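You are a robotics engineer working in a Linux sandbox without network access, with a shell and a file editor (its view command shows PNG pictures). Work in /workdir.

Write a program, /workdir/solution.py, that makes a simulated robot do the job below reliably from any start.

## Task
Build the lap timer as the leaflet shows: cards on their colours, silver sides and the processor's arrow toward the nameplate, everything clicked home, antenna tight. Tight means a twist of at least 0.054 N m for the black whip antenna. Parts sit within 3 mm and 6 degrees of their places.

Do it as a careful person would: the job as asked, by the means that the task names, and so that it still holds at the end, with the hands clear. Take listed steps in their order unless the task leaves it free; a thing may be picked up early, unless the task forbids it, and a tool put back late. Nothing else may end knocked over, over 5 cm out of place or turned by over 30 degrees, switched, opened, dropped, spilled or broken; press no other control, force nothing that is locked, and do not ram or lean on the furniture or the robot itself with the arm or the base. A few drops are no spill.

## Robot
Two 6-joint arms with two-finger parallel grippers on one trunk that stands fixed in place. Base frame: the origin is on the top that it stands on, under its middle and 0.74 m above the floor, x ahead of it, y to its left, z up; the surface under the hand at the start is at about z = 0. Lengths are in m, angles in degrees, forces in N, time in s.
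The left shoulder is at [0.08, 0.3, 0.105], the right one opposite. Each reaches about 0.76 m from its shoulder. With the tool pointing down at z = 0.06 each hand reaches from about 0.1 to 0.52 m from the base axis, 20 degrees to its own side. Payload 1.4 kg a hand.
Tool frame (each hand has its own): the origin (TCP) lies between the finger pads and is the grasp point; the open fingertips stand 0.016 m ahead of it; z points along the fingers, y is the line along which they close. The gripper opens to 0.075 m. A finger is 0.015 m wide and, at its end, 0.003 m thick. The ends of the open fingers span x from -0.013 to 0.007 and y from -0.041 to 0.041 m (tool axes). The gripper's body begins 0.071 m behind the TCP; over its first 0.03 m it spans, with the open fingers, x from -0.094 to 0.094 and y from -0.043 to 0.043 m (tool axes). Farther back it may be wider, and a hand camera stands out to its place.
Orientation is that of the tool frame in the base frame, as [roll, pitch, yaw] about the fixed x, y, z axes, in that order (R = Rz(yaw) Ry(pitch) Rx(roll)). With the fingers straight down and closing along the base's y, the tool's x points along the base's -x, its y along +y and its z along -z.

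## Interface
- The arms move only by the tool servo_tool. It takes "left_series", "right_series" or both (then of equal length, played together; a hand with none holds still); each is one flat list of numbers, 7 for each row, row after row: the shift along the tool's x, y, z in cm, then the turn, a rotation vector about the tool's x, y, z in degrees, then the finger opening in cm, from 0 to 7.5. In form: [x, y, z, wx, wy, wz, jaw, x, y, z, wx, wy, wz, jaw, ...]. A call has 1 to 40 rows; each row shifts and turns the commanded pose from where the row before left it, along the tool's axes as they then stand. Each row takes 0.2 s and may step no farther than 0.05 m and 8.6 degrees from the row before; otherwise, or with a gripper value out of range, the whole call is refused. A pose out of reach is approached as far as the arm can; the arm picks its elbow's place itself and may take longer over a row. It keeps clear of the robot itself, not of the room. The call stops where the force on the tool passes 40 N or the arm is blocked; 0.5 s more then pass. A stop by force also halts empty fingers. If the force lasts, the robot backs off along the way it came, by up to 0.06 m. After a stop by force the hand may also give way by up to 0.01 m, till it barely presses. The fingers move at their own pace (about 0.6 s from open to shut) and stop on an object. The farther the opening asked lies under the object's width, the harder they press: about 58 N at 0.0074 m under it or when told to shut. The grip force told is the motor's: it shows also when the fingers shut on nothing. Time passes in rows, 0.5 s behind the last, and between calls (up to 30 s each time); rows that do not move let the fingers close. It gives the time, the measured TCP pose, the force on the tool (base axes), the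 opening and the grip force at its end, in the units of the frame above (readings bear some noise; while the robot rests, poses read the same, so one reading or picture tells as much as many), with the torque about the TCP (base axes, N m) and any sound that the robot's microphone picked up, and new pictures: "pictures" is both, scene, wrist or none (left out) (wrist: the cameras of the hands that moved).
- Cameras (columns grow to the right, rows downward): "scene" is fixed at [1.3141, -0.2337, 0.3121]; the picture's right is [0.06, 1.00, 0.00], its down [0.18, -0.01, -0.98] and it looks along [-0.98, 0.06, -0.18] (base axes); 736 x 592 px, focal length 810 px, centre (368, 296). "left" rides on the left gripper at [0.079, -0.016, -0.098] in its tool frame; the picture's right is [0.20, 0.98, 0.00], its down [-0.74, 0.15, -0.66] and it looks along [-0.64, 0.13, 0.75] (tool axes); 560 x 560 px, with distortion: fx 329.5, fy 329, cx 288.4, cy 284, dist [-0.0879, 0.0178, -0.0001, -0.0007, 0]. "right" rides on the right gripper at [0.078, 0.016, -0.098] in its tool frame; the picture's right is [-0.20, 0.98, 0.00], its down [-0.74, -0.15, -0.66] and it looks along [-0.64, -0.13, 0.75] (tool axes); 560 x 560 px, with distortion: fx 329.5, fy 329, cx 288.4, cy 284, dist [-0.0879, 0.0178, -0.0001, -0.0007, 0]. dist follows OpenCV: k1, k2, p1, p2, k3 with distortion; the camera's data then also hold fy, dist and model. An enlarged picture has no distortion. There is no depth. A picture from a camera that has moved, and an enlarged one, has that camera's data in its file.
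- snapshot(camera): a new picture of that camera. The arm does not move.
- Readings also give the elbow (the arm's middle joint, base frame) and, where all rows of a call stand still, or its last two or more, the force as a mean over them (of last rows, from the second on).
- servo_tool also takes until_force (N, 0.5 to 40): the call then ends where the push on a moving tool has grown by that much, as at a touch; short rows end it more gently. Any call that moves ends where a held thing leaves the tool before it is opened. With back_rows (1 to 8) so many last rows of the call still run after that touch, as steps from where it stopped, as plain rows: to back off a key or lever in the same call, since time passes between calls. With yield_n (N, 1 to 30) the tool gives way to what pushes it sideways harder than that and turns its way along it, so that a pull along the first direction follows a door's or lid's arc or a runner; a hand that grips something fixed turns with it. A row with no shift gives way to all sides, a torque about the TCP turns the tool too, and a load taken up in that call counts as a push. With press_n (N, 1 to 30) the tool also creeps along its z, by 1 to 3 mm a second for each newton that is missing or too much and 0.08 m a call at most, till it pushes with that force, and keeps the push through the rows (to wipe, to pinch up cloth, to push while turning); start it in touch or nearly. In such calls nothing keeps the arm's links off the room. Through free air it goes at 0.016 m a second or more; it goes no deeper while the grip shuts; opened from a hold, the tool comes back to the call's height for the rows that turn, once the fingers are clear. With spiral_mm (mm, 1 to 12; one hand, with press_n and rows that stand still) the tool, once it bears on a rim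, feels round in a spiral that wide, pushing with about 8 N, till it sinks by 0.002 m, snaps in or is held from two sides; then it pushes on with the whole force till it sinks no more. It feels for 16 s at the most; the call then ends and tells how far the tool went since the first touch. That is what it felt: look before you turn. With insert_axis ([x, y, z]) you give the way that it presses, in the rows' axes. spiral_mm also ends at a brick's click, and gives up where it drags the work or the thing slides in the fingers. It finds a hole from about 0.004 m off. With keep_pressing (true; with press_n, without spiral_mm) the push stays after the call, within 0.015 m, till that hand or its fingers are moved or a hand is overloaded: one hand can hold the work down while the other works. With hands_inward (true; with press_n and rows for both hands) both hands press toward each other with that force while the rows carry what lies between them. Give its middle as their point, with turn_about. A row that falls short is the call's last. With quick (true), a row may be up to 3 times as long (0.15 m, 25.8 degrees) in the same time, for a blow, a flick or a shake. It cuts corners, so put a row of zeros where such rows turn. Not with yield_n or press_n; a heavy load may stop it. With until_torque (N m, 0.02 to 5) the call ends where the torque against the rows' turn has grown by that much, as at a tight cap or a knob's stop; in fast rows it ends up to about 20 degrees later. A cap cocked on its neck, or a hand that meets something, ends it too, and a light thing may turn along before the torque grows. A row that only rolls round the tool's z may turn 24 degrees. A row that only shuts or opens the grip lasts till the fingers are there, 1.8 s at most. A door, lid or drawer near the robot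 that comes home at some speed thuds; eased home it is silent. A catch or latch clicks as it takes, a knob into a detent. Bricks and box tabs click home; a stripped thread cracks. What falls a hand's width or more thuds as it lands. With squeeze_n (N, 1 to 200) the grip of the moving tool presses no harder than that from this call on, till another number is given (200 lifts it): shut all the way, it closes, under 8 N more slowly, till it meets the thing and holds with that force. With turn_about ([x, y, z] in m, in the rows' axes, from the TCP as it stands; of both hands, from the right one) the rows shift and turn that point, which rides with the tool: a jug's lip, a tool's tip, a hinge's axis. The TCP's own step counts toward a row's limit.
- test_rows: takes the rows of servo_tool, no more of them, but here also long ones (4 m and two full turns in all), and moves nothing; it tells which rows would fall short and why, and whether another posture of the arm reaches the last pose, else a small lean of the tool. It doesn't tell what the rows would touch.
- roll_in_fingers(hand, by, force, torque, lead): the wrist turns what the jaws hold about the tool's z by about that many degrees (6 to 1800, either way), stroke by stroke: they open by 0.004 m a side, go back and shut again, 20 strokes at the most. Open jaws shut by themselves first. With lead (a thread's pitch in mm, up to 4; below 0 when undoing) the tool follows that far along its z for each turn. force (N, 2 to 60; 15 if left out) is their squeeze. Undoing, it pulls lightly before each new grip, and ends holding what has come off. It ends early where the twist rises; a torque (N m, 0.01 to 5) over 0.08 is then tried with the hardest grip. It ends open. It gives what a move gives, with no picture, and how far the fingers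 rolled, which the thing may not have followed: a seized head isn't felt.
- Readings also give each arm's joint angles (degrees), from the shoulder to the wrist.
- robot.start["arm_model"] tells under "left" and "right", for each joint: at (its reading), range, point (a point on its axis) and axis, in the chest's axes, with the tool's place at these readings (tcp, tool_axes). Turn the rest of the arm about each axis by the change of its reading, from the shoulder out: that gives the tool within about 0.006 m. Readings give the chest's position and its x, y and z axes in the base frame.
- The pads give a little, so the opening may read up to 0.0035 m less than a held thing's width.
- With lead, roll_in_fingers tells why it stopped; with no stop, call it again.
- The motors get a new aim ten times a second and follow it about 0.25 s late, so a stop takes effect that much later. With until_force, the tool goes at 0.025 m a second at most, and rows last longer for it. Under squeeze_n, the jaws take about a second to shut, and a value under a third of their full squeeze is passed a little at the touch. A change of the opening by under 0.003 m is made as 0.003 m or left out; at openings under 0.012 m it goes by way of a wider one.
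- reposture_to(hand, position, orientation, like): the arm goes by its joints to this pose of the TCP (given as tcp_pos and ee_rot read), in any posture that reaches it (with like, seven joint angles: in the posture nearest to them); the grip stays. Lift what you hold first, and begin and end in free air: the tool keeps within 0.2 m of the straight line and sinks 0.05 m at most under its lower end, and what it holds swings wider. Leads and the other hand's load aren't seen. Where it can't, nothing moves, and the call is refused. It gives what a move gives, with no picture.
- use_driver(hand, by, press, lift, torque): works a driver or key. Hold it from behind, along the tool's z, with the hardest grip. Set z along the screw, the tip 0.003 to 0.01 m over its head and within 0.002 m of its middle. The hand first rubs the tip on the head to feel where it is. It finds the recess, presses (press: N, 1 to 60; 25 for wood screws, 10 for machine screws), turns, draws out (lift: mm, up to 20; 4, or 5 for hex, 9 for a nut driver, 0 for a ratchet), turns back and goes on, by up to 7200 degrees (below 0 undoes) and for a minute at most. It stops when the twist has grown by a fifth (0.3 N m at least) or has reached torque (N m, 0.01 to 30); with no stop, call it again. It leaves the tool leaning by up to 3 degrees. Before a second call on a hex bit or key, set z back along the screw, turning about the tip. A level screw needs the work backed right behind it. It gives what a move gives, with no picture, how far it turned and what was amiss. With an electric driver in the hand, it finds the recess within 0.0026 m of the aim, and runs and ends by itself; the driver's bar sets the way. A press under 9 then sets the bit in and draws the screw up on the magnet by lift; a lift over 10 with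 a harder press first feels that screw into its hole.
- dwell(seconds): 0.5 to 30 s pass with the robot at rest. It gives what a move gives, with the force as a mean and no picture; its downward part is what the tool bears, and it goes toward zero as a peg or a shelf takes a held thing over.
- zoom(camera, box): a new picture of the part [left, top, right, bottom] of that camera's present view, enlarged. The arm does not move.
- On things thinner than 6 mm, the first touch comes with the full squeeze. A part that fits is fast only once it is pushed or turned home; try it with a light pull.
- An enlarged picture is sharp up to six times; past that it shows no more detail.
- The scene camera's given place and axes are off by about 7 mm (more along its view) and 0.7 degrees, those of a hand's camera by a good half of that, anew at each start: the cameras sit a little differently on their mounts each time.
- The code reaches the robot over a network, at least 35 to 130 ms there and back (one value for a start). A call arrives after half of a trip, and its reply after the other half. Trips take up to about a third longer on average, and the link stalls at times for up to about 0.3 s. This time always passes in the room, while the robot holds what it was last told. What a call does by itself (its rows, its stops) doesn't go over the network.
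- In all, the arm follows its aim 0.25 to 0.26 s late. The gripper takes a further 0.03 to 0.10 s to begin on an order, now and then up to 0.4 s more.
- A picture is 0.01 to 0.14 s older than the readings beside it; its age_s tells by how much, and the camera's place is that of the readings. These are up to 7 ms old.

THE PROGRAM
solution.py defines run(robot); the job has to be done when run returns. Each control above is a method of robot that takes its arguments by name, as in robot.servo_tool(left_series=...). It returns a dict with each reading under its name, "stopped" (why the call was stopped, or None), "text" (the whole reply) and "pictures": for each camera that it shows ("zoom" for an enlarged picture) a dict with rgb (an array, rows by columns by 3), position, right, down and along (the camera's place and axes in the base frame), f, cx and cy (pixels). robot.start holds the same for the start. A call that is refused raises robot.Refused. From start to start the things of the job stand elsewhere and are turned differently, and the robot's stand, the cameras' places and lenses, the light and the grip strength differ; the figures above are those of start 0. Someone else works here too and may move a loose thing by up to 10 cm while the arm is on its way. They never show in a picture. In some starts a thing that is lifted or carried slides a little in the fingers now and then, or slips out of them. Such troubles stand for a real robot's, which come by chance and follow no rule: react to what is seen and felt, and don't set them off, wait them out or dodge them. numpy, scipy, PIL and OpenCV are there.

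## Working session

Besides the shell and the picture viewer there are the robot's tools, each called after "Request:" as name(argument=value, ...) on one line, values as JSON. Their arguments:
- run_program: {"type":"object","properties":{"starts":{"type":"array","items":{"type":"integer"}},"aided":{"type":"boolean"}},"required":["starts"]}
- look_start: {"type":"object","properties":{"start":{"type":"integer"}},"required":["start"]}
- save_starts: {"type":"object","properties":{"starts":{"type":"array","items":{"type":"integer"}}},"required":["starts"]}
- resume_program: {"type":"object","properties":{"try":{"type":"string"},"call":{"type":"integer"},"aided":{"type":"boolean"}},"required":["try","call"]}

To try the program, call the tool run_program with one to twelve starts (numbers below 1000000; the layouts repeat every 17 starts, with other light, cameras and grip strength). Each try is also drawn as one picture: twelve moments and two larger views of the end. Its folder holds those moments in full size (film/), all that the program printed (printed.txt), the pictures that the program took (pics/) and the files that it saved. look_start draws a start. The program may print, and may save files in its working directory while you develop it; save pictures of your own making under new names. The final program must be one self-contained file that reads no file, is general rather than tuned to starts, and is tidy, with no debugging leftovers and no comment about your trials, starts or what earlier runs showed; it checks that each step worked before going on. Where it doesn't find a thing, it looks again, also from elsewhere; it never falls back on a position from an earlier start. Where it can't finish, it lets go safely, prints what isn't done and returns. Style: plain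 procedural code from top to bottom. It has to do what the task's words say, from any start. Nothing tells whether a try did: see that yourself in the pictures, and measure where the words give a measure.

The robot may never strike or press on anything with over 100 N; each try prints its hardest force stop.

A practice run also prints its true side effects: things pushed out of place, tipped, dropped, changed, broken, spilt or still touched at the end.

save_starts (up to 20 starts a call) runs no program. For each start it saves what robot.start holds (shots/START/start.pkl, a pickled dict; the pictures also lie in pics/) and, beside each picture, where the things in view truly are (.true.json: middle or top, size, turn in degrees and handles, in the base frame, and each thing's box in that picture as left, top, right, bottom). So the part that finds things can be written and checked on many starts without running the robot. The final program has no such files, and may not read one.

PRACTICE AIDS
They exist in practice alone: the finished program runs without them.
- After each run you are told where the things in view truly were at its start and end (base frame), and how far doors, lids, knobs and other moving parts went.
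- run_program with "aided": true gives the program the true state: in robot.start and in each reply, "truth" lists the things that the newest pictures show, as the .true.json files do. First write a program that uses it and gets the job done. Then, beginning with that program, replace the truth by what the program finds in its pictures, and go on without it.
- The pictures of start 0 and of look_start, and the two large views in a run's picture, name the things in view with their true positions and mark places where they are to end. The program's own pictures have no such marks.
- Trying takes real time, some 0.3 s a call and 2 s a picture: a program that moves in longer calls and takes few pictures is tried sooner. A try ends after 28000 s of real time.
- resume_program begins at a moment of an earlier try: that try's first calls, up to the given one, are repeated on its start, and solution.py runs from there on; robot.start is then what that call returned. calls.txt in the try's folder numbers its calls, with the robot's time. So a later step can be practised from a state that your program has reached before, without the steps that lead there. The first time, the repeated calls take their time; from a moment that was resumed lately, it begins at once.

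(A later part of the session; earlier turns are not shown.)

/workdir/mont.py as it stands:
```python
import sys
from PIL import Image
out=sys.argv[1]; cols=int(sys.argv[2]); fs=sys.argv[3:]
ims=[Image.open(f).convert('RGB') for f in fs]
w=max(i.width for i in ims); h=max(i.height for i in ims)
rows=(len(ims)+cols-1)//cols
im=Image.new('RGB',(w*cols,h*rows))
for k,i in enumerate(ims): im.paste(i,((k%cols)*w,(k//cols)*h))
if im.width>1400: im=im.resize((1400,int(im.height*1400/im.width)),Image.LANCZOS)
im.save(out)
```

```bash
cd /workdir/src; sed -n 325,360p a_geometry.py; cat t_find.py t_fit.py; cat ../lg.sh ../build.sh; ls /workdir /workdir/tries 2>/dev/null | head -80
```

```text
def tool_pose(w):
    """Where the tool truly is, as far as the pictures have shown."""
    return corrected(w.reading, w.error)


def pose_of(w, name):
    if name == 'table':
        return np.eye(4)
    if name == 'hand':
        return tool_pose(w)
    return pose_of(w, w.carrier[name]) @ w.local[name]


def assign(w, name, carrier, T):
    w.carrier[name], w.local[name] = carrier, inv(pose_of(w, carrier)) @ T


def riders(w, name):
    return [other for other, carrier in w.carrier.items() if carrier == name]


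def assembly(w, name):
    """A thing with all that it carries, in its own frame."""
    return SHAPES[name] + [s for rider in riders(w, name) for s in moved(w.local[rider], SHAPES[rider])]


def surroundings(w, *left_out):
    """All that has been found, but for the things named and what they carry."""
    names = [name for name, carrier in w.carrier.items()
             if name not in left_out and carrier not in left_out and (carrier in w.carrier or carrier not in FLAT)]
    return (MAST_AND_SHOULDER + moved(read_pose(w.reply, 'left'), IDLE_HAND)
            + [s for name in names for s in moved(pose_of(w, name), SHAPES[name])])


"""replay finds: t_find.py name runs..."""
import sys,glob,pickle,os,re,t_fit as t, main as m, numpy as np
from multiprocessing import Pool
name=sys.argv[1]
def job(run):
    pm=t.picmap(run); out=[]; log=open(f'/workdir/runs/{run}/log.txt').read()
    for pk in glob.glob(f'/workdir/runs/{run}/st/*_f{name}.pkl'):
        w,_,_,truth,n=t.load(run,pk,pm)
        end=re.search(rf'#({n+1}|{n+2}|{n+3}|{n+4}) find {name} q(.*)',log)
        if not end or not all(k in pm for k in range(n,int(end.group(1))+1)): continue
        k=n
        while t.shot(pm[k])['f']>345: k-=1
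        calls=[k]+list(range(n+1,int(end.group(1))+1))
        def zoom(**a):
            if not calls: raise StopIteration
            return {'pictures':{'zoom':t.shot(pm[calls.pop(0)])}}
        w.robot.zoom=zoom; t.FITS.clear()
        try: ok=m.find(w,name,m.picture(w))
        except StopIteration: ok=False
        if not t.FITS: continue
        tr=pickle.load(open(max(glob.glob(f'/workdir/runs/{run}/st/*.pkl'),key=lambda f:-abs(int(os.path.basename(f).split('_')[0])-max(n,46))),'rb'))[3].get(t.TN[name])
        best=max(t.FITS,key=lambda f:f[-1]); pts=m.corners(m.SHAPES[name]); c=m.apply(best[-2],(pts.min(0)+pts.max(0))[None]/2)[0]
        out.append((run[2]+'_'+run[9:],n,ok,round(float(best[-1]),2),int(np.linalg.norm(c-tr['centre'])*1000) if tr else -1,int(m.slant(best[-2]))))
    return out
if __name__=='__main__':
    R=sum(Pool(2).map(job,[os.path.basename(r) for a in sys.argv[2:] for r in sorted(glob.glob('/workdir/runs/'+a))]),[])
    print('near:',' '.join(f'{a}:{n}={q}/{d}/{s}' for a,n,ok,q,d,s in sorted(R,key=lambda r:r[3]) if d<35))
    print('far:',' '.join(f'{a}:{n}={q}/{d}/{s}' for a,n,ok,q,d,s in sorted(R,key=lambda r:-r[3]) if d>=35))
"""replay saved measurements. t_fit.py all run... | one run call[:name] ..."""
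import sys,os,glob,json,pickle,numpy as np,cv2
from types import SimpleNamespace as NS
import main as m
np.set_printoptions(precision=1,suppress=True,linewidth=200)
TN={'base':'timer base','card stand':'receiver stand','parts stand':'small parts stand','leaflet':'leaflet','processor':'purple processor board','cover':'clear cover','log stick':'orange log stick','antenna':'black whip antenna',**{c+' card':c+' receiver card' for c in m.SLOTS}}
def picmap(run):
    R=f'/workdir/runs/{run}'; calls=[int(l.split()[0]) for l in open(R+'/calls.txt') if l.split()[-1]=='zoom']
    fs=sorted(glob.glob(R+'/pics/*_zoom.png'),key=lambda f:int(os.path.basename(f).split('_')[0]))
    return dict(zip(calls[-len(fs):],fs))
def shot(f):
    s=json.load(open(f[:-4]+'.json')); s['rgb']=cv2.imread(f)[...,::-1].copy(); return s
def load(run,pk,pm):
    st,name,doubt,truth=pickle.load(open(pk,'rb')); n=int(os.path.basename(pk).split('_')[0])
    w=NS(**{'troubles':0,**st}); w.robot=NS(zoom=lambda **k:{'pictures':{'zoom':shot(pm[n])}})
    return w,name,doubt,truth,n
FITS=[]; _fit=m.fit
def fit(view,T,solids,others,expected,leeway):
    r=_fit(view,T,solids,others,expected,leeway); FITS.append((view,solids,others,expected,*r)); return r
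m.fit=fit
def overlay(tag):
    view,solids,others,expected,seen,q=max(FITS,key=lambda f:f[-1])
    im=np.clip(view.rgb,0,255).astype(np.uint8)[...,::-1].copy()
    for P,col in ((expected,(255,128,0)),(seen,(0,0,255))):
        e=m.outline(view,P,solids,others,7)
        if P is seen and len(e.points): off,sh=m.edge_offsets(view,e,3); ok=sh&(np.abs(off)<1.5)
        for i,p in enumerate(e.pixels): cv2.circle(im,tuple((p*16).astype(int)),14,(0,255,0) if P is seen and ok[i] else col,-1,cv2.LINE_AA,4)
    cv2.putText(im,f'{tag} {q:.2f}',(4,18),0,0.6,(255,0,255),2); return im
def err(w,name,truth):
    t=truth.get(TN[name]); T=m.pose_of(w,name); pts=m.corners(m.SHAPES[name]); c=m.apply(T,(pts.min(0)+pts.max(0))[None]/2)
    if not t: return np.full(4,np.nan)
    if name!='base' and w.carrier[name] in ('base','hand'):
        b=truth[TN['base']]; B=m.shift(*b['centre'][:2])@m.spin(2,b['yaw']); e=m.apply(np.linalg.inv(m.pose_of(w,'base')),c)[0]
        if np.abs(e[:2]).max()>0.11 or w.drift>0.3: return np.full(4,np.nan)
        return np.r_[(e-m.apply(np.linalg.inv(B),np.array([t['centre']]))[0])*1000,m.slant(T)-t['tilt']]
    return np.r_[np.nan,np.nan,np.nan,m.slant(T)-t['tilt']]
def one(run,pk,pm):
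    w,name,doubt,truth,n=load(run,pk,pm); FITS.clear(); view=m.picture(w); before=np.linalg.inv(m.tool_pose(w))@m.pose_of(w,name)
    ok=m.measure(w,view,name,doubt)
    d=m.twist(np.linalg.inv(before)@np.linalg.inv(m.tool_pose(w))@m.pose_of(w,name))*(1e3,1e3,1e3,1,1,1)
    return NS(run=run,n=n,name=name,carrier=w.carrier[name],ok=ok,q=max(f[-1] for f in FITS),qs=[round(float(f[-1]),2) for f in FITS],d=d,e=err(w,name,truth),w=w)
if __name__=='__main__':
    if sys.argv[1]=='one':
        ims=[]
        for a in sys.argv[2:]:
            if 'start' in a: run=a; pm=picmap(run); continue
            for pk in sorted(glob.glob(f"/workdir/runs/{run}/st/{a.split(':')[0]}_{(a.split(':')+[''])[1]}*.pkl")):
                r=one(run,pk,pm); print(r.n,r.name,r.carrier,r.ok,r.qs,r.d,r.e); ims.append(overlay(f'{r.n} {r.name}'))
        while len(ims)%3: ims.append(ims[0]*0)
        im=np.vstack([np.hstack(ims[i:i+3]) for i in range(0,len(ims),3)]); cv2.imwrite('/workdir/pics/m.png',cv2.resize(im,None,fx=1400/im.shape[1],fy=1400/im.shape[1],interpolation=cv2.INTER_AREA))
    else:
        out=[]
        for run in sys.argv[3:]:
            pm=picmap(run)
            for pk in glob.glob(f'/workdir/runs/{run}/st/*.pkl'):
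                if os.path.basename(pk).split('_')[1][0]=='f': continue
                r=one(run,pk,pm); del r.w; out.append(r)
        pickle.dump(out,open(sys.argv[2],'wb'))
#!/bin/bash
# lg.sh run from to [pattern-to-drop]
awk -v a=$2 -v b=$3 '{ if (match($0,/#[0-9]+/)) n=substr($0,RSTART+1,RLENGTH-1)+0; if (n>=a && n<=b) print }' /workdir/runs/$1/log.txt | grep -v settled | grep -vE "${4:-zzzz}" | sed -E 's/^ +//; s/ +/ /g; s/\[ /[/g; s/-0\.( |\])/0\1/g; s/\.( |\])/\1/g; s/, .insert_axis.: [^}]*//' | cut -c1-190
#!/bin/bash
# build.sh [tail.py]  -> solution.py
cd /workdir/src; cat a_geometry.py b_vision.py c_motion.py d_plan.py e_steps.py > /workdir/src/main.py
cp /workdir/src/main.py /workdir/solution.py
for t in "$@"; do cat /workdir/src/$t >> /workdir/solution.py; done
python3 -c "import ast;ast.parse(open('/workdir/solution.py').read())"; wc -l /workdir/solution.py
/workdir:
build.sh
dev
inh.py
lg.sh
mont.py
pics
pr.py
runs
shots
solution.py
src
src_ctx5
start0
tab.py
```

```bash
cd /workdir/runs; ls; grep -H '^calibrate' 02[4-8]*/log.txt | cut -c1-120; cd ../src; ../build.sh dbg.py; OMP_NUM_THREADS=1 python3 t_find.py 'parts stand' '02[57]_start*'; OMP_NUM_THREADS=1 python3 t_find.py 'card stand' '02[57]_start*'
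```

```text
002_start1
003_start2
004_start2
005_start11
006_start4
007_start0
008_start0
009_start0
010_start6
011_start6
012_start0
013_start0
014_start9
015_start0
016_start0
017_start0
018_start0
019_start0
020_start17
020_start18
020_start19
020_start20
020_start21
020_start22
020_start23
020_start24
020_start25
021_start26
021_start27
021_start28
021_start29
021_start30
021_start32
021_start33
022_start0
023_start0
024_start0
025_start1
025_start2
025_start3
025_start4
025_start5
025_start6
026_start11
027_start10
027_start11
027_start12
027_start13
027_start15
027_start16
027_start7
027_start8
027_start9
028_start13
024_start0/log.txt:calibrate 0.7807017543859649 [ 3.7 -2.5 -1.5 -0.1 -0.   0.1]
025_start1/log.txt:calibrate 0.794392523364486 [ 2.7 -2.5  3.2 -0.  -0.   0.1]
025_start2/log.txt:calibrate 0.5234375 [-2.9  1.1  0.5 -0.1  0.   0.1]
025_start3/log.txt:calibrate 0.7033898305084746 [-0.2 -4.   0.4  0.1 -0.  -0. ]
025_start4/log.txt:calibrate 0.784 [-4.  -1.6  3.8  0.1 -0.  -0.1]
025_start5/log.txt:calibrate 0.8412698412698413 [-3.   1.5  4.6  0.1 -0.  -0.1]
025_start6/log.txt:calibrate 0.6136363636363636 [ 2.5  2.5 -6.2 -0.1 -0.   0.1]
027_start10/log.txt:calibrate 0.452991452991453 [ 2.2  1.4  1.  -0.   0.   0.1]
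027_start11/log.txt:calibrate 0.7008547008547008 [ 0.1 -1.8  1.6  0.1 -0.  -0.1]
027_start12/log.txt:calibrate 0.6306306306306306 [ 3.3  2.6  3.  -0.1  0.   0.1]
027_start13/log.txt:calibrate 0.5775862068965517 [ 3.8 -3.9 -0.8  0.1 -0.  -0. ]
027_start15/log.txt:calibrate 0.7829457364341085 [-4.2  1.7  3.9  0.1 -0.  -0. ]
027_start16/log.txt:calibrate 0.4375 [ 1.7 -2.2 -3.5 -0.1 -0.   0.1]
027_start7/log.txt:calibrate 0.8211382113821138 [ 0.6 -0.7 -0.2 -0.2 -0.   0.1]
027_start8/log.txt:calibrate 0.8188976377952756 [-1.   1.2 -0.8  0.  -0.   0. ]
027_start9/log.txt:calibrate 0.5862068965517241 [ 3.1 -0.7 -0.5  0.   0.  -0.1]
1608 /workdir/solution.py
near: 5_3:28=0.82/16/0 5_2:15=0.88/11/0 7_8:18=0.88/13/0 7_15:17=0.91/11/0 7_16:25=0.91/11/0 5_1:26=0.92/9/0 7_7:18=0.92/23/0 5_4:17=0.93/5/0 7_10:20=0.93/7/0 7_13:26=0.93/4/0 5_5:23=0.94/4/0 5_6:23=0.94/6/0 7_12:23=0.94/16/0 7_9:23=0.94/4/0
far: 7_11:33=0.64/273/0 5_6:8=0.46/871/0 7_11:8=0.39/1047/0 7_12:15=0.36/304/0 5_5:15=0.35/365/0 5_1:18=0.34/208/0 5_6:16=0.34/353/0 7_13:19=0.32/317/0 5_3:16=0.31/255/0 5_3:6=0.27/464/0 7_10:13=0.24/359/0 7_16:15=0.24/273/0 5_4:8=0.17/653/0 7_8:8=0.17/814/1 5_1:8=0.15/787/1 7_11:22=0.13/295/0 7_16:9=0.12/804/0 7_9:8=0.12/811/0 7_13:8=0.11/749/1 7_12:7=0.1/727/0
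near: 7_11:30=0.35/30/0 7_12:14=0.58/12/0 7_8:17=0.62/6/0 5_1:17=0.69/6/0 7_9:14=0.71/3/0 7_13:16=0.76/3/0 7_10:12=0.78/7/0 5_2:13=0.84/3/0 7_11:38=0.85/19/2 5_5:13=0.86/3/0 5_4:16=0.87/11/2 5_6:15=0.87/4/0 5_3:26=0.89/11/3 7_15:15=0.89/11/0 7_7:16=0.89/22/2 7_16:14=0.9/8/0
far: 7_11:7=0.38/455/2 5_3:13=0.31/397/0 7_15:6=0.27/242/0 7_16:7=0.2/182/0 5_1:6=0.18/290/0 7_11:20=0.16/242/0 5_5:6=0.13/620/0 7_13:6=0.12/526/0 5_4:6=0.11/510/0 7_9:6=0.11/528/0 5_2:6=0.1/561/0 7_10:6=0.1/562/0 7_12:6=0.1/599/0 5_6:6=0.09/609/0 7_7:6=0.09/582/0 7_8:6=0.09/537/0
```

```bash
cd /workdir; ./lg.sh 027_start11 0 60 'r \[' | head -60
```

```text
calibrate 0.7008547008547008 [0.1 -1.8 1.6 0.1 0 -0.1]
>survey 
>travel (241,-385,180 h155 s166) 
#7 find base q 0.14 0.16 0.17 0.29 0.08 0.25 0.14 0.10 
#8 find card stand q 0.39 0.36 0.35 0.28 
#12 find parts stand q 0.41 0.30 0.08 0.07 0.11 0.21 0.12 0.15 0.17 0.22 0.09 0.16 0.07 0.13 0.16 0.08 
>travel (253,-248,180 h-165 s166) 
#20 find base q 0.30 0.23 0.15 0.13 
#22 find card stand q 0.13 0.09 0.15 0.09 0.00 0.00 0.00 0.00 
#24 find parts stand q 0.00 0.00 0.00 0.00 0.06 0.00 0.00 0.07 
>travel (189,-147,180 h-130 s166) 
#33 find card stand q 0.35 0.15 0.13 0.10 0.10 0.12 0.11 0.13 0.23 0.19 0.13 0.11 
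>travel (95,-103,180 h-100 s166) 
>travel (163,-18,270 h-110 s147) 
>travel (290,-107,270 h-140 s147) 
>travel (355,-248,270 h-170 s147) 
>travel (332,-427,270 h155 s147) 
>move_part ('red card', True) @55
>plan_move red card 
grasp [1.3 0 39.9] lean 8 z[-1.3 0 -9.9] w8 -> base (-70,19,24 h0 s0)
>grip red card 
>travel (95,59,92 h-81 s172) 
```

```bash
cd /workdir; grep -n 'find ' runs/027_start11/log.txt | head -30 | cut -c1-220; ls runs/027_start11/v00[0-5]*; python3 mont.py pics/m.png 3 $(ls runs/027_start11/v00[2-5]*f*.jpg | head -12)
```

```text
7:  #7 find base q 0.14 0.16 0.17 0.29 0.08 0.25 0.14 0.10 
8:  #8 find card stand q 0.39 0.36 0.35 0.28 
9:  #12 find parts stand q 0.41 0.30 0.08 0.07 0.11 0.21 0.12 0.15 0.17 0.22 0.09 0.16 0.07 0.13 0.16 0.08 
10:  #14 find leaflet q 0.00 0.13 0.20 0.07 0.89 0.88 0.89 0.88 FOUND (542,-187,0 h-83 s0) | err [-4.  10.3 -0.5] yaw -0.3 tilt 0.0/0
11:  #16 find cover q 0.31 0.45 0.40 0.39 0.65 0.37 0.15 0.30 FOUND (121,-416,29 h31 s20) | err [-51.9 119.8  27.2] yaw 83.8 tilt 20.3/0
15:  #20 find base q 0.30 0.23 0.15 0.13 
16:  #22 find card stand q 0.13 0.09 0.15 0.09 0.00 0.00 0.00 0.00 
17:  #24 find parts stand q 0.00 0.00 0.00 0.00 0.06 0.00 0.00 0.07 
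18:  #25 find processor q 0.86 0.35 0.36 0.22 FOUND (283,-13,15 h-159 s0) | err [-8.   4.  15.3] yaw 1.6 tilt 0.0/0
23:  #30 find base q 0.59 0.46 0.14 0.17 FOUND (283,-179,0 h-114 s0) | err [-4.8  5.6 -0.1] yaw 0.3 tilt 0.0/0
24:  #33 find card stand q 0.35 0.15 0.13 0.10 0.10 0.12 0.11 0.13 0.23 0.19 0.13 0.11 
25:  #35 find parts stand q 0.37 0.38 0.37 0.21 0.55 0.63 0.19 0.55 FOUND (469,-125,0 h96 s0) | err [ 119.  -245.6    0. ] yaw 179.8 tilt 0.0/0
29:  #39 find card stand q 0.85 0.30 0.14 0.08 FOUND (98,42,0 h-81 s0) | err [-8.4 -3.2 -0.7] yaw 1.0 tilt 0.0/0
393:  #288 find cover q 0.46 0.32 0.95 0.95 FOUND (177,-521,0 h128 s0) | err [-4.5  6.   0. ] yaw -179.4 tilt 0.0/0
runs/027_start11/v0002_cal.jpg
runs/027_start11/v0007_fbase.jpg
runs/027_start11/v0008_fcardstand.jpg
runs/027_start11/v0012_fpartsstand.jpg
runs/027_start11/v0014_fleaflet.jpg
runs/027_start11/v0016_fcover.jpg
runs/027_start11/v0020_fbase.jpg
runs/027_start11/v0022_fcardstand.jpg
runs/027_start11/v0024_fpartsstand.jpg
runs/027_start11/v0025_fprocessor.jpg
runs/027_start11/v0028_leaflet.jpg
runs/027_start11/v0030_fbase.jpg
runs/027_start11/v0033_fcardstand.jpg
runs/027_start11/v0035_fpartsstand.jpg
runs/027_start11/v0039_fcardstand.jpg
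runs/027_start11/v0045_partsstand.jpg
runs/027_start11/v0046_leaflet.jpg
runs/027_start11/v0050_partsstand.jpg
runs/027_start11/v0051_leaflet.jpg
runs/027_start11/v0059_cardstand.jpg
```

View /workdir/pics/m.png

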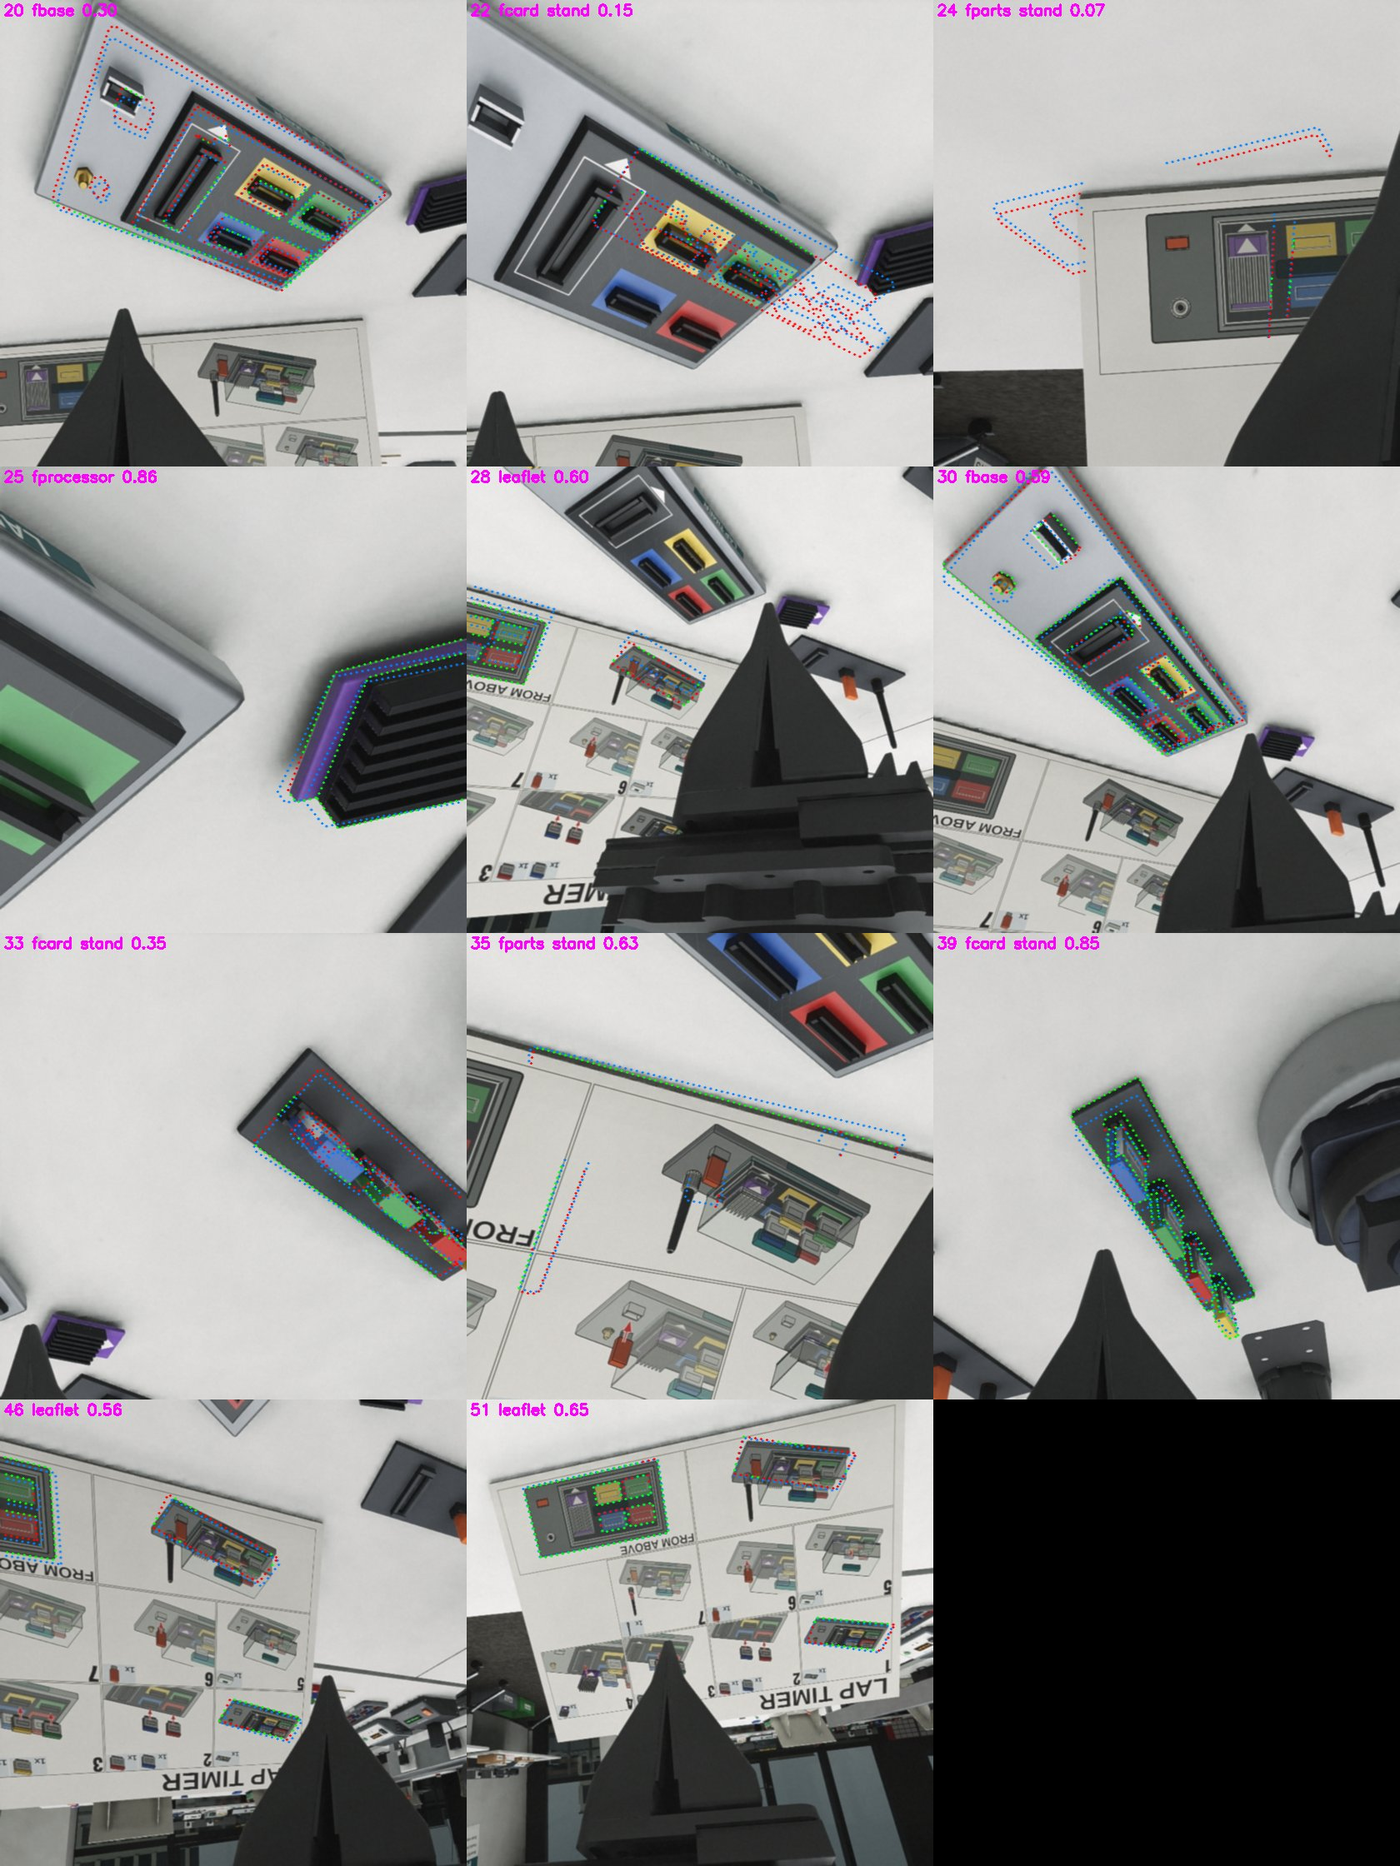

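```bash
cd /workdir; grep -n 'pull_cover' runs/02[57]*/log.txt | cut -c1-80; n=$(grep -n 'pull_cover' runs/027_start16/log.txt | head -1 | cut -d: -f1); sed -n "$n,+75p" runs/027_start16/log.txt | sed -E 's/^ +//; s/ +/ /g; s/\[ /[/g' | cut -c1-200
```

```text
runs/025_start1/log.txt:440:  >pull_cover  
runs/025_start1/log.txt:454:  >pull_cover  
runs/025_start1/log.txt:462:  >pull_cover  
runs/025_start1/log.txt:466:  >pull_cover  
runs/025_start1/log.txt:470:  >pull_cover  
runs/025_start1/log.txt:474:  >pull_cover  
runs/025_start1/log.txt:478:  >pull_cover  
runs/025_start1/log.txt:482:  >pull_cover  
runs/025_start1/log.txt:486:  >pull_cover  
runs/025_start1/log.txt:490:  >pull_cover  
runs/025_start4/log.txt:440:  >pull_cover  
runs/025_start4/log.txt:452:  >pull_cover  
runs/025_start5/log.txt:508:  >pull_cover  
runs/025_start5/log.txt:516:  >pull_cover  
runs/025_start5/log.txt:524:  >pull_cover  
runs/025_start5/log.txt:528:  >pull_cover  
runs/025_start5/log.txt:532:  >pull_cover  
runs/025_start5/log.txt:536:  >pull_cover  
runs/025_start5/log.txt:540:  >pull_cover  
runs/025_start5/log.txt:544:  >pull_cover  
runs/025_start5/log.txt:548:  >pull_cover  
runs/025_start5/log.txt:552:  >pull_cover  
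runs/027_start12/log.txt:426:  >pull_cover  
runs/027_start12/log.txt:439:  >pull_cover  
runs/027_start12/log.txt:450:  >pull_cover  
runs/027_start12/log.txt:461:  >pull_cover  
runs/027_start12/log.txt:472:  >pull_cover  
runs/027_start15/log.txt:415:  >pull_cover  
runs/027_start15/log.txt:428:  >pull_cover  
runs/027_start16/log.txt:435:  >pull_cover  
runs/027_start16/log.txt:446:  >pull_cover  
runs/027_start16/log.txt:457:  >pull_cover  
runs/027_start16/log.txt:468:  >pull_cover  
runs/027_start16/log.txt:479:  >pull_cover  
runs/027_start16/log.txt:496:  >pull_cover  
runs/027_start16/log.txt:513:  >pull_cover  
runs/027_start9/log.txt:419:  >pull_cover  
runs/027_start9/log.txt:432:  >pull_cover  
runs/027_start9/log.txt:440:  >pull_cover  
runs/027_start9/log.txt:448:  >pull_cover  
runs/027_start9/log.txt:456:  >pull_cover  
runs/027_start9/log.txt:466:  >pull_cover  
runs/027_start9/log.txt:477:  >pull_cover  
>pull_cover 
>travel (702,-68,103 h110 s124) 
#315 t333 15r [-302.4 -187.1 373.9 9.6 -24.3 114.5] j0 -> (708,-78,108 h109 s126) g0.0 F[-8.1 -1.9 0.2] Mz-0.02 sl21 
#316 t334 2r [-0.4 -4.5 2.3 0.1 -0.2 0.4] j0 -> (708,-78,102 h108 s126) g0.0 F[0.8 0.3 -0.1] Mz0.03 sl23 
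#317 look cover d5 dr1.00 q 0.92 OK [-5. -4.1 -2.2 -1.1 0.4 -0.4] | err [-3.5 19.1 0. ] yaw -177.6 tilt 0.0/0
#318 t336 5r [-2.6 -12. 36.1 -0.4 -0.8 -0.5] j0 -> (728,-73,73 h108 s126) g0.0 F[-3.1 -0.5 -0.1] Mz0.00 sl14 
#319 look cover d5 dr0.75 q 0.89 OK [1.1 -0.4 -0.3 -0.1 0.1 0. ] | err [-3.2 19.7 0. ] yaw -177.6 tilt 0.0/0
#320 t337 3r [-1.2 -5.6 8. -0.1 -0.4 -0.4] j0 -> (732,-73,65 h108 s126) g0.0 F[-0.7 -0.3 0.1] Mz0.04 sl12 
#321 t345 33r [-3.3 -21.4 -57.4 -0. -0.1 -0.1] j0 -> (679,-94,80 h108 s126) g0.0 F[-1.4 -0.4 -2.9] Mz-0.07 sl32 
#322 look cover d20 dr0.74 q 0.93 OK [7.5 -18.1 0.4 0.2 -0. -4.5] | err [-4.6 17.1 0. ] yaw -177.0 tilt 0.0/0
>move_part ('cover', True) @322
>pull_cover 
>travel (678,-81,103 h109 s124) 
#323 t346 1r [-1.4 18.3 -7.5 -0. 0.4 0.7] j0 -> (685,-92,105 h108 s125) g0.0 F[1.6 1.2 -1.1] Mz-0.03 sl31 
#324 t347 2r [-1.1 -3.8 2.5 0.5 0.1 0.1] j0 -> (685,-93,104 h108 s126) g0.0 F[-7.5 -1.6 0.3] Mz-0.05 sl31 
#325 look cover d5 dr0.57 q 0.90 OK [-0.8 -0.1 -1.2 -0.1 0. -0. ] | err [-4.6 16.6 0. ] yaw -177.0 tilt 0.0/0
#326 t349 5r [1.5 -13.4 38.3 0.2 0. 0.1] j0 -> (704,-86,69 h108 s126) g0.0 F[-3.9 -1.3 -0.3] Mz0.02 sl31 
#327 look cover d5 dr0.52 q 0.89 OK [1.2 0.1 0.4 0. -0. 0.1] | err [-4.4 17.5 0. ] yaw -177.0 tilt 0.0/0
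#328 t350 3r [0.3 -2.1 6.2 -0.5 -0.3 -0.2] j0 -> (709,-85,67 h108 s125) g0.0 F[2.4 1.1 0.5] Mz-0.01 sl31 
#329 t357 33r [-2.6 -23.5 -56.8 0.3 -0.1 -0.2] j0 -> (653,-105,79 h108 s126) g0.0 F[-1.2 -1. -1.2] Mz0.01 sl32 
#330 look cover d20 dr0.61 q 0.72 0.92 OK [20.1 -26.1 -0.7 0. -0.1 -1. ] | err [-5.5 18.2 0. ] yaw -177.0 tilt 0.0/0
>move_part ('cover', True) @330
>pull_cover 
>travel (668,-83,103 h110 s124) 
#331 t358 2r [2.2 29.8 8.1 -0.6 0.1 0.4] j0 -> (676,-97,109 h107 s125) g0.0 F[4.3 1.4 1.1] Mz-0.02 sl31 
#332 t360 2r [2.5 -7.3 6.1 1. 0.1 -0.5] j0 -> (676,-94,98 h108 s126) g0.0 F[-1.4 -1.9 -0.4] Mz0.00 sl31 
#333 look cover d5 dr0.61 q 0.93 OK [0.9 0.6 0.2 -0.2 -0. 0.2] | err [-5.8 18.9 0. ] yaw -176.8 tilt 0.0/0
#334 t361 5r [2.6 -8.8 34.9 -0.3 -0.1 0. ] j0 -> (696,-85,69 h108 s126) g0.0 F[-3.3 -0.7 0.4] Mz-0.02 sl31 
#335 look cover d5 dr0.52 q 0.88 OK [-0.5 -0.2 0.4 0.1 0.1 -0.1] | err [-5.7 18.5 0. ] yaw -176.9 tilt 0.0/0
#336 t363 3r [-0.8 -3.6 5. -0.6 -0.3 0.2] j0 -> (700,-85,68 h107 s125) g0.0 F[0.2 -0.6 0.8] Mz0.00 sl31 
#337 t370 33r [-3. -25. -57.3 0.8 0.3 -0.1] j0 -> (641,-106,75 h108 s127) g0.0 F[3.6 0.5 -1. ] Mz-0.03 sl32 
#338 look cover d20 dr0.63 q 0.69 0.86 OK [17.5 -25.3 0. 0. -0.1 -1.1] | err [-7.1 17.5 0. ] yaw -177.0 tilt 0.0/0
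>move_part ('cover', True) @338
>pull_cover 
>travel (656,-88,103 h110 s124) 
#339 t371 2r [-0.9 33.3 5.8 -0.9 0.2 0.4] j0 -> (664,-100,108 h108 s125) g0.0 F[-10.4 -2. -1.7] Mz-0.06 sl31 
#340 t372 2r [0.5 -5.6 6.3 0.5 0.1 -0.1] j0 -> (665,-98,99 h108 s126) g0.0 F[-2.6 -0.9 -0.7] Mz-0.02 sl31 
#341 look cover d5 dr0.61 q 0.93 OK [0.6 0.2 -0.6 -0. -0.1 0.2] | err [-7.1 17.9 0. ] yaw -176.8 tilt 0.0/0
#342 t374 5r [1.6 -9.6 35.8 -0. 0. -0. ] j0 -> (686,-91,68 h108 s126) g0.0 F[-3.2 -0.7 0.7] Mz0.05 sl31 
#343 look cover d5 dr0.53 q 0.88 OK [-0.1 0. 0.2 0. 0.1 -0. ] | err [-7.1 17.8 0. ] yaw -176.8 tilt 0.0/0
#344 t376 3r [1.3 -3.4 4.7 -0.3 -0.1 -0.1] j0 -> (689,-90,64 h108 s126) g0.0 F[-3.6 -1.6 -0.4] Mz0.04 sl31 
#345 t383 32r [-3.2 -20.8 -58.3 -0.2 -0.2 -0.2] j0 -> (633,-109,80 h108 s126) g0.0 F[-0.4 -0.8 -1.7] Mz-0.02 sl32 
#346 look cover d20 dr0.59 q 0.91 OK [14. -19.4 -0.7 0.1 -0. -1.9] | err [-6.8 17. 0. ] yaw -177.7 tilt 0.0/0
>move_part ('cover', True) @346
>pull_cover 
>travel (639,-94,103 h110 s124) 
#347 t384 2r [-0.7 23.4 1.5 0.1 0.2 0.4] j0 -> (648,-106,108 h108 s125) g0.0 F[-4.8 -1.6 -0.8] Mz-0.02 sl32 
#348 t385 2r [0.3 -6.2 6.3 0.9 -0.1 0.3] j0 -> (648,-105,97 h108 s126) g0.0 F[3.2 0.5 -0.5] Mz-0.01 sl31 
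#349 look cover d5 dr0.56 q 0.93 OK [0.1 0.1 0. -0.1 -0.1 0.1] | err [-6.8 17. 0. ] yaw -177.7 tilt 0.0/0
#350 t386 4r [1.7 -7.4 35.1 -0.4 -0.1 -0.2] j0 -> (669,-98,68 h108 s126) g0.0 F[-2.8 -0.6 -0.1] Mz0.04 sl31 
#351 look cover d5 dr0.48 q 0.89 OK [0.7 0.7 0.6 -0. 0.1 0.1] | err [-7.2 17.7 0. ] yaw -177.6 tilt 0.0/0
#352 t388 3r [2. -3.9 5. -0.8 -0.2 -0.3] j0 -> (673,-94,68 h108 s125) g0.0 F[-1.7 -1.8 1.5] Mz0.03 sl31 
#353 t395 33r [-4.2 -26.2 -57.8 1.2 -0. -0.2] j0 -> (614,-117,77 h108 s126) g0.0 F[6.7 2.9 -1.6] Mz-0.04 sl32 
#354 look cover d20 dr0.63 q 0.25 0.86 OK [21.2 -27.6 -0.1 0.1 -0. -0.8] | err [-8.9 15.9 0. ] yaw -177.4 tilt 0.0/0
PRINT cover: the cover has not come nearer
>back_off 
>let_go 
#355 t396 1r [0. 0. 0. 0. 0. 0.] j14 -> (614,-117,77 h108 s127) g14.0 F[0.8 0.4 -1.2] Mz-0.01 sl32 
#356 t398 4r [-0.8 -0.6 -18. 0. 0. -0. ] j14 -> (602,-120,91 h108 s126) g14.0 F[5.9 1.5 -1.8] Mz-0.03 sl32 
#357 t399 3r [-1. 9.3 -19.1 0. 0. -0. ] j14 -> (592,-124,110 h108 s126) g14.0 F[4. 0.8 0.5] Mz-0.06 sl32 
>move_part ('cover', True) @357
>pull_cover 
>travel (631,-98,103 h110 s124) 
#358 t400 3r [1.3 22.3 49. -0.6 0.1 0.3] j0 -> (641,-111,105 h107 s125) g0.0 F[6.7 2.4 1.2] Mz-0.03 sl32 
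#359 t402 2r [2.9 -3.7 4.5 0.6 0.2 -0.1] j0 -> (641,-107,96 h108 s126) g0.0 F[5.4 1.2 -0.1] Mz0.03 sl32 
#360 look cover d5 dr0.84 q 0.92 OK [1.5 0.7 -0.4 -0.1 -0.1 0.2] | err [-9. 16.6 0. ] yaw -177.2 tilt 0.0/0
#361 t403 4r [3.2 -6.9 34.9 -0.6 0.2 0.1] j0 -> (664,-97,70 h108 s126) g0.0 F[-2.9 -1. -0.7] Mz-0.04 sl31 
#362 look cover d5 dr0.66 q 0.88 OK [-0.9 -0.2 0.4 0.1 0.1 -0. ] | err [-9. 16.1 0. ] yaw -177.3 tilt 0.0/0
#363 t404 3r [-0.6 -5.8 4.2 -0.1 -0.4 -0.1] j0 -> (666,-97,67 h108 s125) g0.0 F[1.6 1.2 2.9] Mz0.00 sl31 
#364 t412 33r [-3.7 -24.8 -57.1 0.7 0.1 -0.1] j0 -> (606,-118,76 h108 s126) g0.0 F[-0.8 -0.5 -1.2] Mz0.02 sl32 
#365 look cover d20 dr0.71 q 0.65 0.85 OK [23.4 -26.4 -0.8 0.1 -0. -0.7] | err [-10.3 16.3 0. ] yaw -177.0 tilt 0.0/0
PRINT cover: the cover has not come nearer
>back_off 
>let_go 
#366 t413 1r [0. 0. 0. 0. 0. 0.] j14 -> (606,-118,78 h108 s126) g14.0 F[0.8 0.7 -1. ] Mz-0.02 sl32 
#367 t414 4r [-0.8 -0.6 -18. 0. 0. -0. ] j14 -> (595,-121,91 h108 s126) g14.0 F[1.2 0.5 0.2] Mz-0.05 sl32 
```

```bash
cd /workdir; python3 mont.py pics/m.png 3 runs/027_start16/v0{319,322,351,354,362,365}_cover.jpg; n=$(grep -n 'pull_cover' runs/027_start12/log.txt | head -1 | cut -d: -f1); sed -n "$n,+56p" runs/027_start12/log.txt | grep -E ' 3.r|d20| 3r' | sed -E 's/^ +//; s/ +/ /g; s/\[ /[/g' | cut -c1-200;  for r in 027_start15 027_start9 025_start4; do grep -B1 -E 'look cover d20' runs/$r/log.txt | sed -E 's/^ +//; s/ +/ /g; s/\[ /[/g' | cut -c1-200; done
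```

```text
#315 t362 3r [3.3 -1.9 4.9 -0.1 -0.2 -0.2] j0 -> (727,-106,64 h107 s126) g0.0 F[8.9 1.1 -0.1] Mz0.03 sl22 
#316 t370 33r [-1.5 -24.9 -57. 0.6 -0.3 0. ] j0 -> (668,-121,74 h106 s127) g0.0 F[-0.3 -1.2 -1.2] Mz0.01 sl32 
#317 look cover d20 dr0.80 q 0.72 0.92 OK [18.6 -19.9 -0.5 0.1 0.1 -0.5] | err [-11.2 6.7 0. ] yaw 0.4 tilt 0.0/0
#323 t375 3r [2.4 -4.1 5.5 -0.4 -0. -0.1] j0 -> (712,-111,61 h107 s126) g0.0 F[0.1 -0.2 0.9] Mz0.04 sl32 
#324 t382 33r [-0.4 -20.9 -57.6 0.4 -0.2 0. ] j0 -> (656,-125,76 h107 s127) g0.0 F[-0.3 -0.3 -1.4] Mz0.02 sl32 
#325 look cover d20 dr0.65 q 0.91 OK [15.5 -17.3 -0.5 0.1 0. -1.1] | err [-11.9 6.2 0. ] yaw 0.4 tilt 0.0/0
#331 t388 3r [1.4 -6. 6. 0. -0.1 -0.1] j0 -> (696,-116,62 h106 s126) g0.0 F[0.2 -0.6 0.6] Mz-0.01 sl32 
#332 t396 34r [-1.3 -23.7 -57.6 0.3 -0.1 -0.1] j0 -> (639,-132,73 h107 s127) g0.0 F[0. -0.4 -0.9] Mz-0.02 sl32 
#333 look cover d20 dr0.60 q 0.68 0.91 OK [15.7 -13.9 -0.5 0.1 0. -1. ] | err [-12.8 5.8 0. ] yaw 0.3 tilt 0.0/0
#339 t401 3r [0.7 -3.1 4.7 -0.3 -0.2 -0. ] j0 -> (674,-120,60 h107 s127) g0.0 F[-2.9 -0.4 0.5] Mz0.01 sl32 
#340 t408 33r [-1.4 -20.7 -58.1 -0.3 -0.2 -0.1] j0 -> (619,-135,77 h106 s127) g0.0 F[-6.1 -0.6 -0.8] Mz0.01 sl32 
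#341 look cover d20 dr0.57 q 0.92 OK [15.9 -16.1 -0.3 0.1 -0. -0.5] | err [-12.8 4.5 0. ] yaw 1.0 tilt 0.0/0
#347 t414 3r [3.3 -7. 5.6 -0.1 -0. -0.3] j0 -> (656,-126,61 h107 s126) g0.0 F[2.8 0.4 0.6] Mz0.00 sl32 
#348 t421 33r [-0.5 -22.9 -57.3 0.4 -0.1 -0.2] j0 -> (598,-141,74 h107 s127) g0.0 F[0.8 0. -0.3] Mz0.02 sl33 
#349 look cover d20 dr0.60 q 0.91 OK [9.9 -9.6 0.1 0.1 0. -2.8] | err [-13.6 4.7 0. ] yaw 0.3 tilt 0.0/0
#307 t348 34r [2.4 -17.2 -60.4 0.5 -0. -0.1] j0 -> (636,-91,92 h110 s122) g0.0 F[-4.6 -0.9 -1.8] Mz-0.04 sl28 
#308 look cover d20 dr0.78 q 0.59 0.80 OK [8.8 6.9 -0.6 0.5 1.1 -2.7] | err [2.9 -3.2 0. ] yaw 0.1 tilt 0.0/0
--
#315 t361 33r [1.6 -16.3 -59.1 -0.1 0.1 0.3] j0 -> (587,-101,92 h110 s120) g0.0 F[-2.4 0. -2.5] Mz0.04 sl29 
#316 look cover d20 dr0.62 q 0.86 OK [11.5 7.6 7.5 0.7 0.5 -2.8] | err [-1.2 -3.5 0. ] yaw 0.4 tilt 0.0/0
#311 t355 37r [1.1 -22.7 -55.6 1.1 -0.1 -0.2] j0 -> (679,-22,63 h114 s122) g0.0 F[5.7 1.8 -1.6] Mz-0.03 sl29 
#312 look cover d20 dr0.82 q 0.89 OK [-5.4 2.3 15.7 -1.4 -0.8 -3.1] | err [2.3 -9.3 12.5] yaw 179.0 tilt 0.0/0
--
#333 t388 34r [3. -23. -57.5 0.2 0. -0.2] j0 -> (629,-43,80 h113 s126) g0.0 F[-0.1 -0.6 -1. ] Mz-0.02 sl29 
#334 look cover d20 dr0.75 q 0.93 OK [-5.2 7. -0.1 -0. -0.1 -6.3] | err [-0.1 -9.8 0. ] yaw 179.4 tilt 0.0/0
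--
#341 t400 33r [1.3 -21.8 -58.1 0.3 0.1 0.2] j0 -> (585,-63,83 h113 s125) g0.0 F[0. 0. -1.7] Mz0.01 sl29 
#342 look cover d20 dr0.62 q 0.93 OK [-4.8 5.5 -0. 0.1 0. -1.8] | err [-0.3 -10.9 0. ] yaw 179.6 tilt 0.0/0
#330 t385 33r [-2.8 -20. -57.1 -0.1 -0.2 0.1] j0 -> (687,-144,78 h104 s126) g0.0 F[4.7 0.9 -2.2] Mz-0.01 sl32 
#331 look cover d20 dr0.75 q 0.86 OK [-0.8 -9.2 -0. 0. 0.1 7.2] | err [-3.2 3.1 0.4] yaw -179.2 tilt 0.3/0
--
#338 t398 34r [-0.9 -22.4 -57.5 0.2 -0.1 0.1] j0 -> (653,-148,77 h104 s126) g0.0 F[0.9 1.1 -1.6] Mz0.00 sl32 
#339 look cover d20 dr0.60 q 0.90 OK [-11.2 -16.8 -0.3 0.1 -0.1 0.1] | err [-4. 2.7 0.4] yaw -179.2 tilt 0.3/0
```

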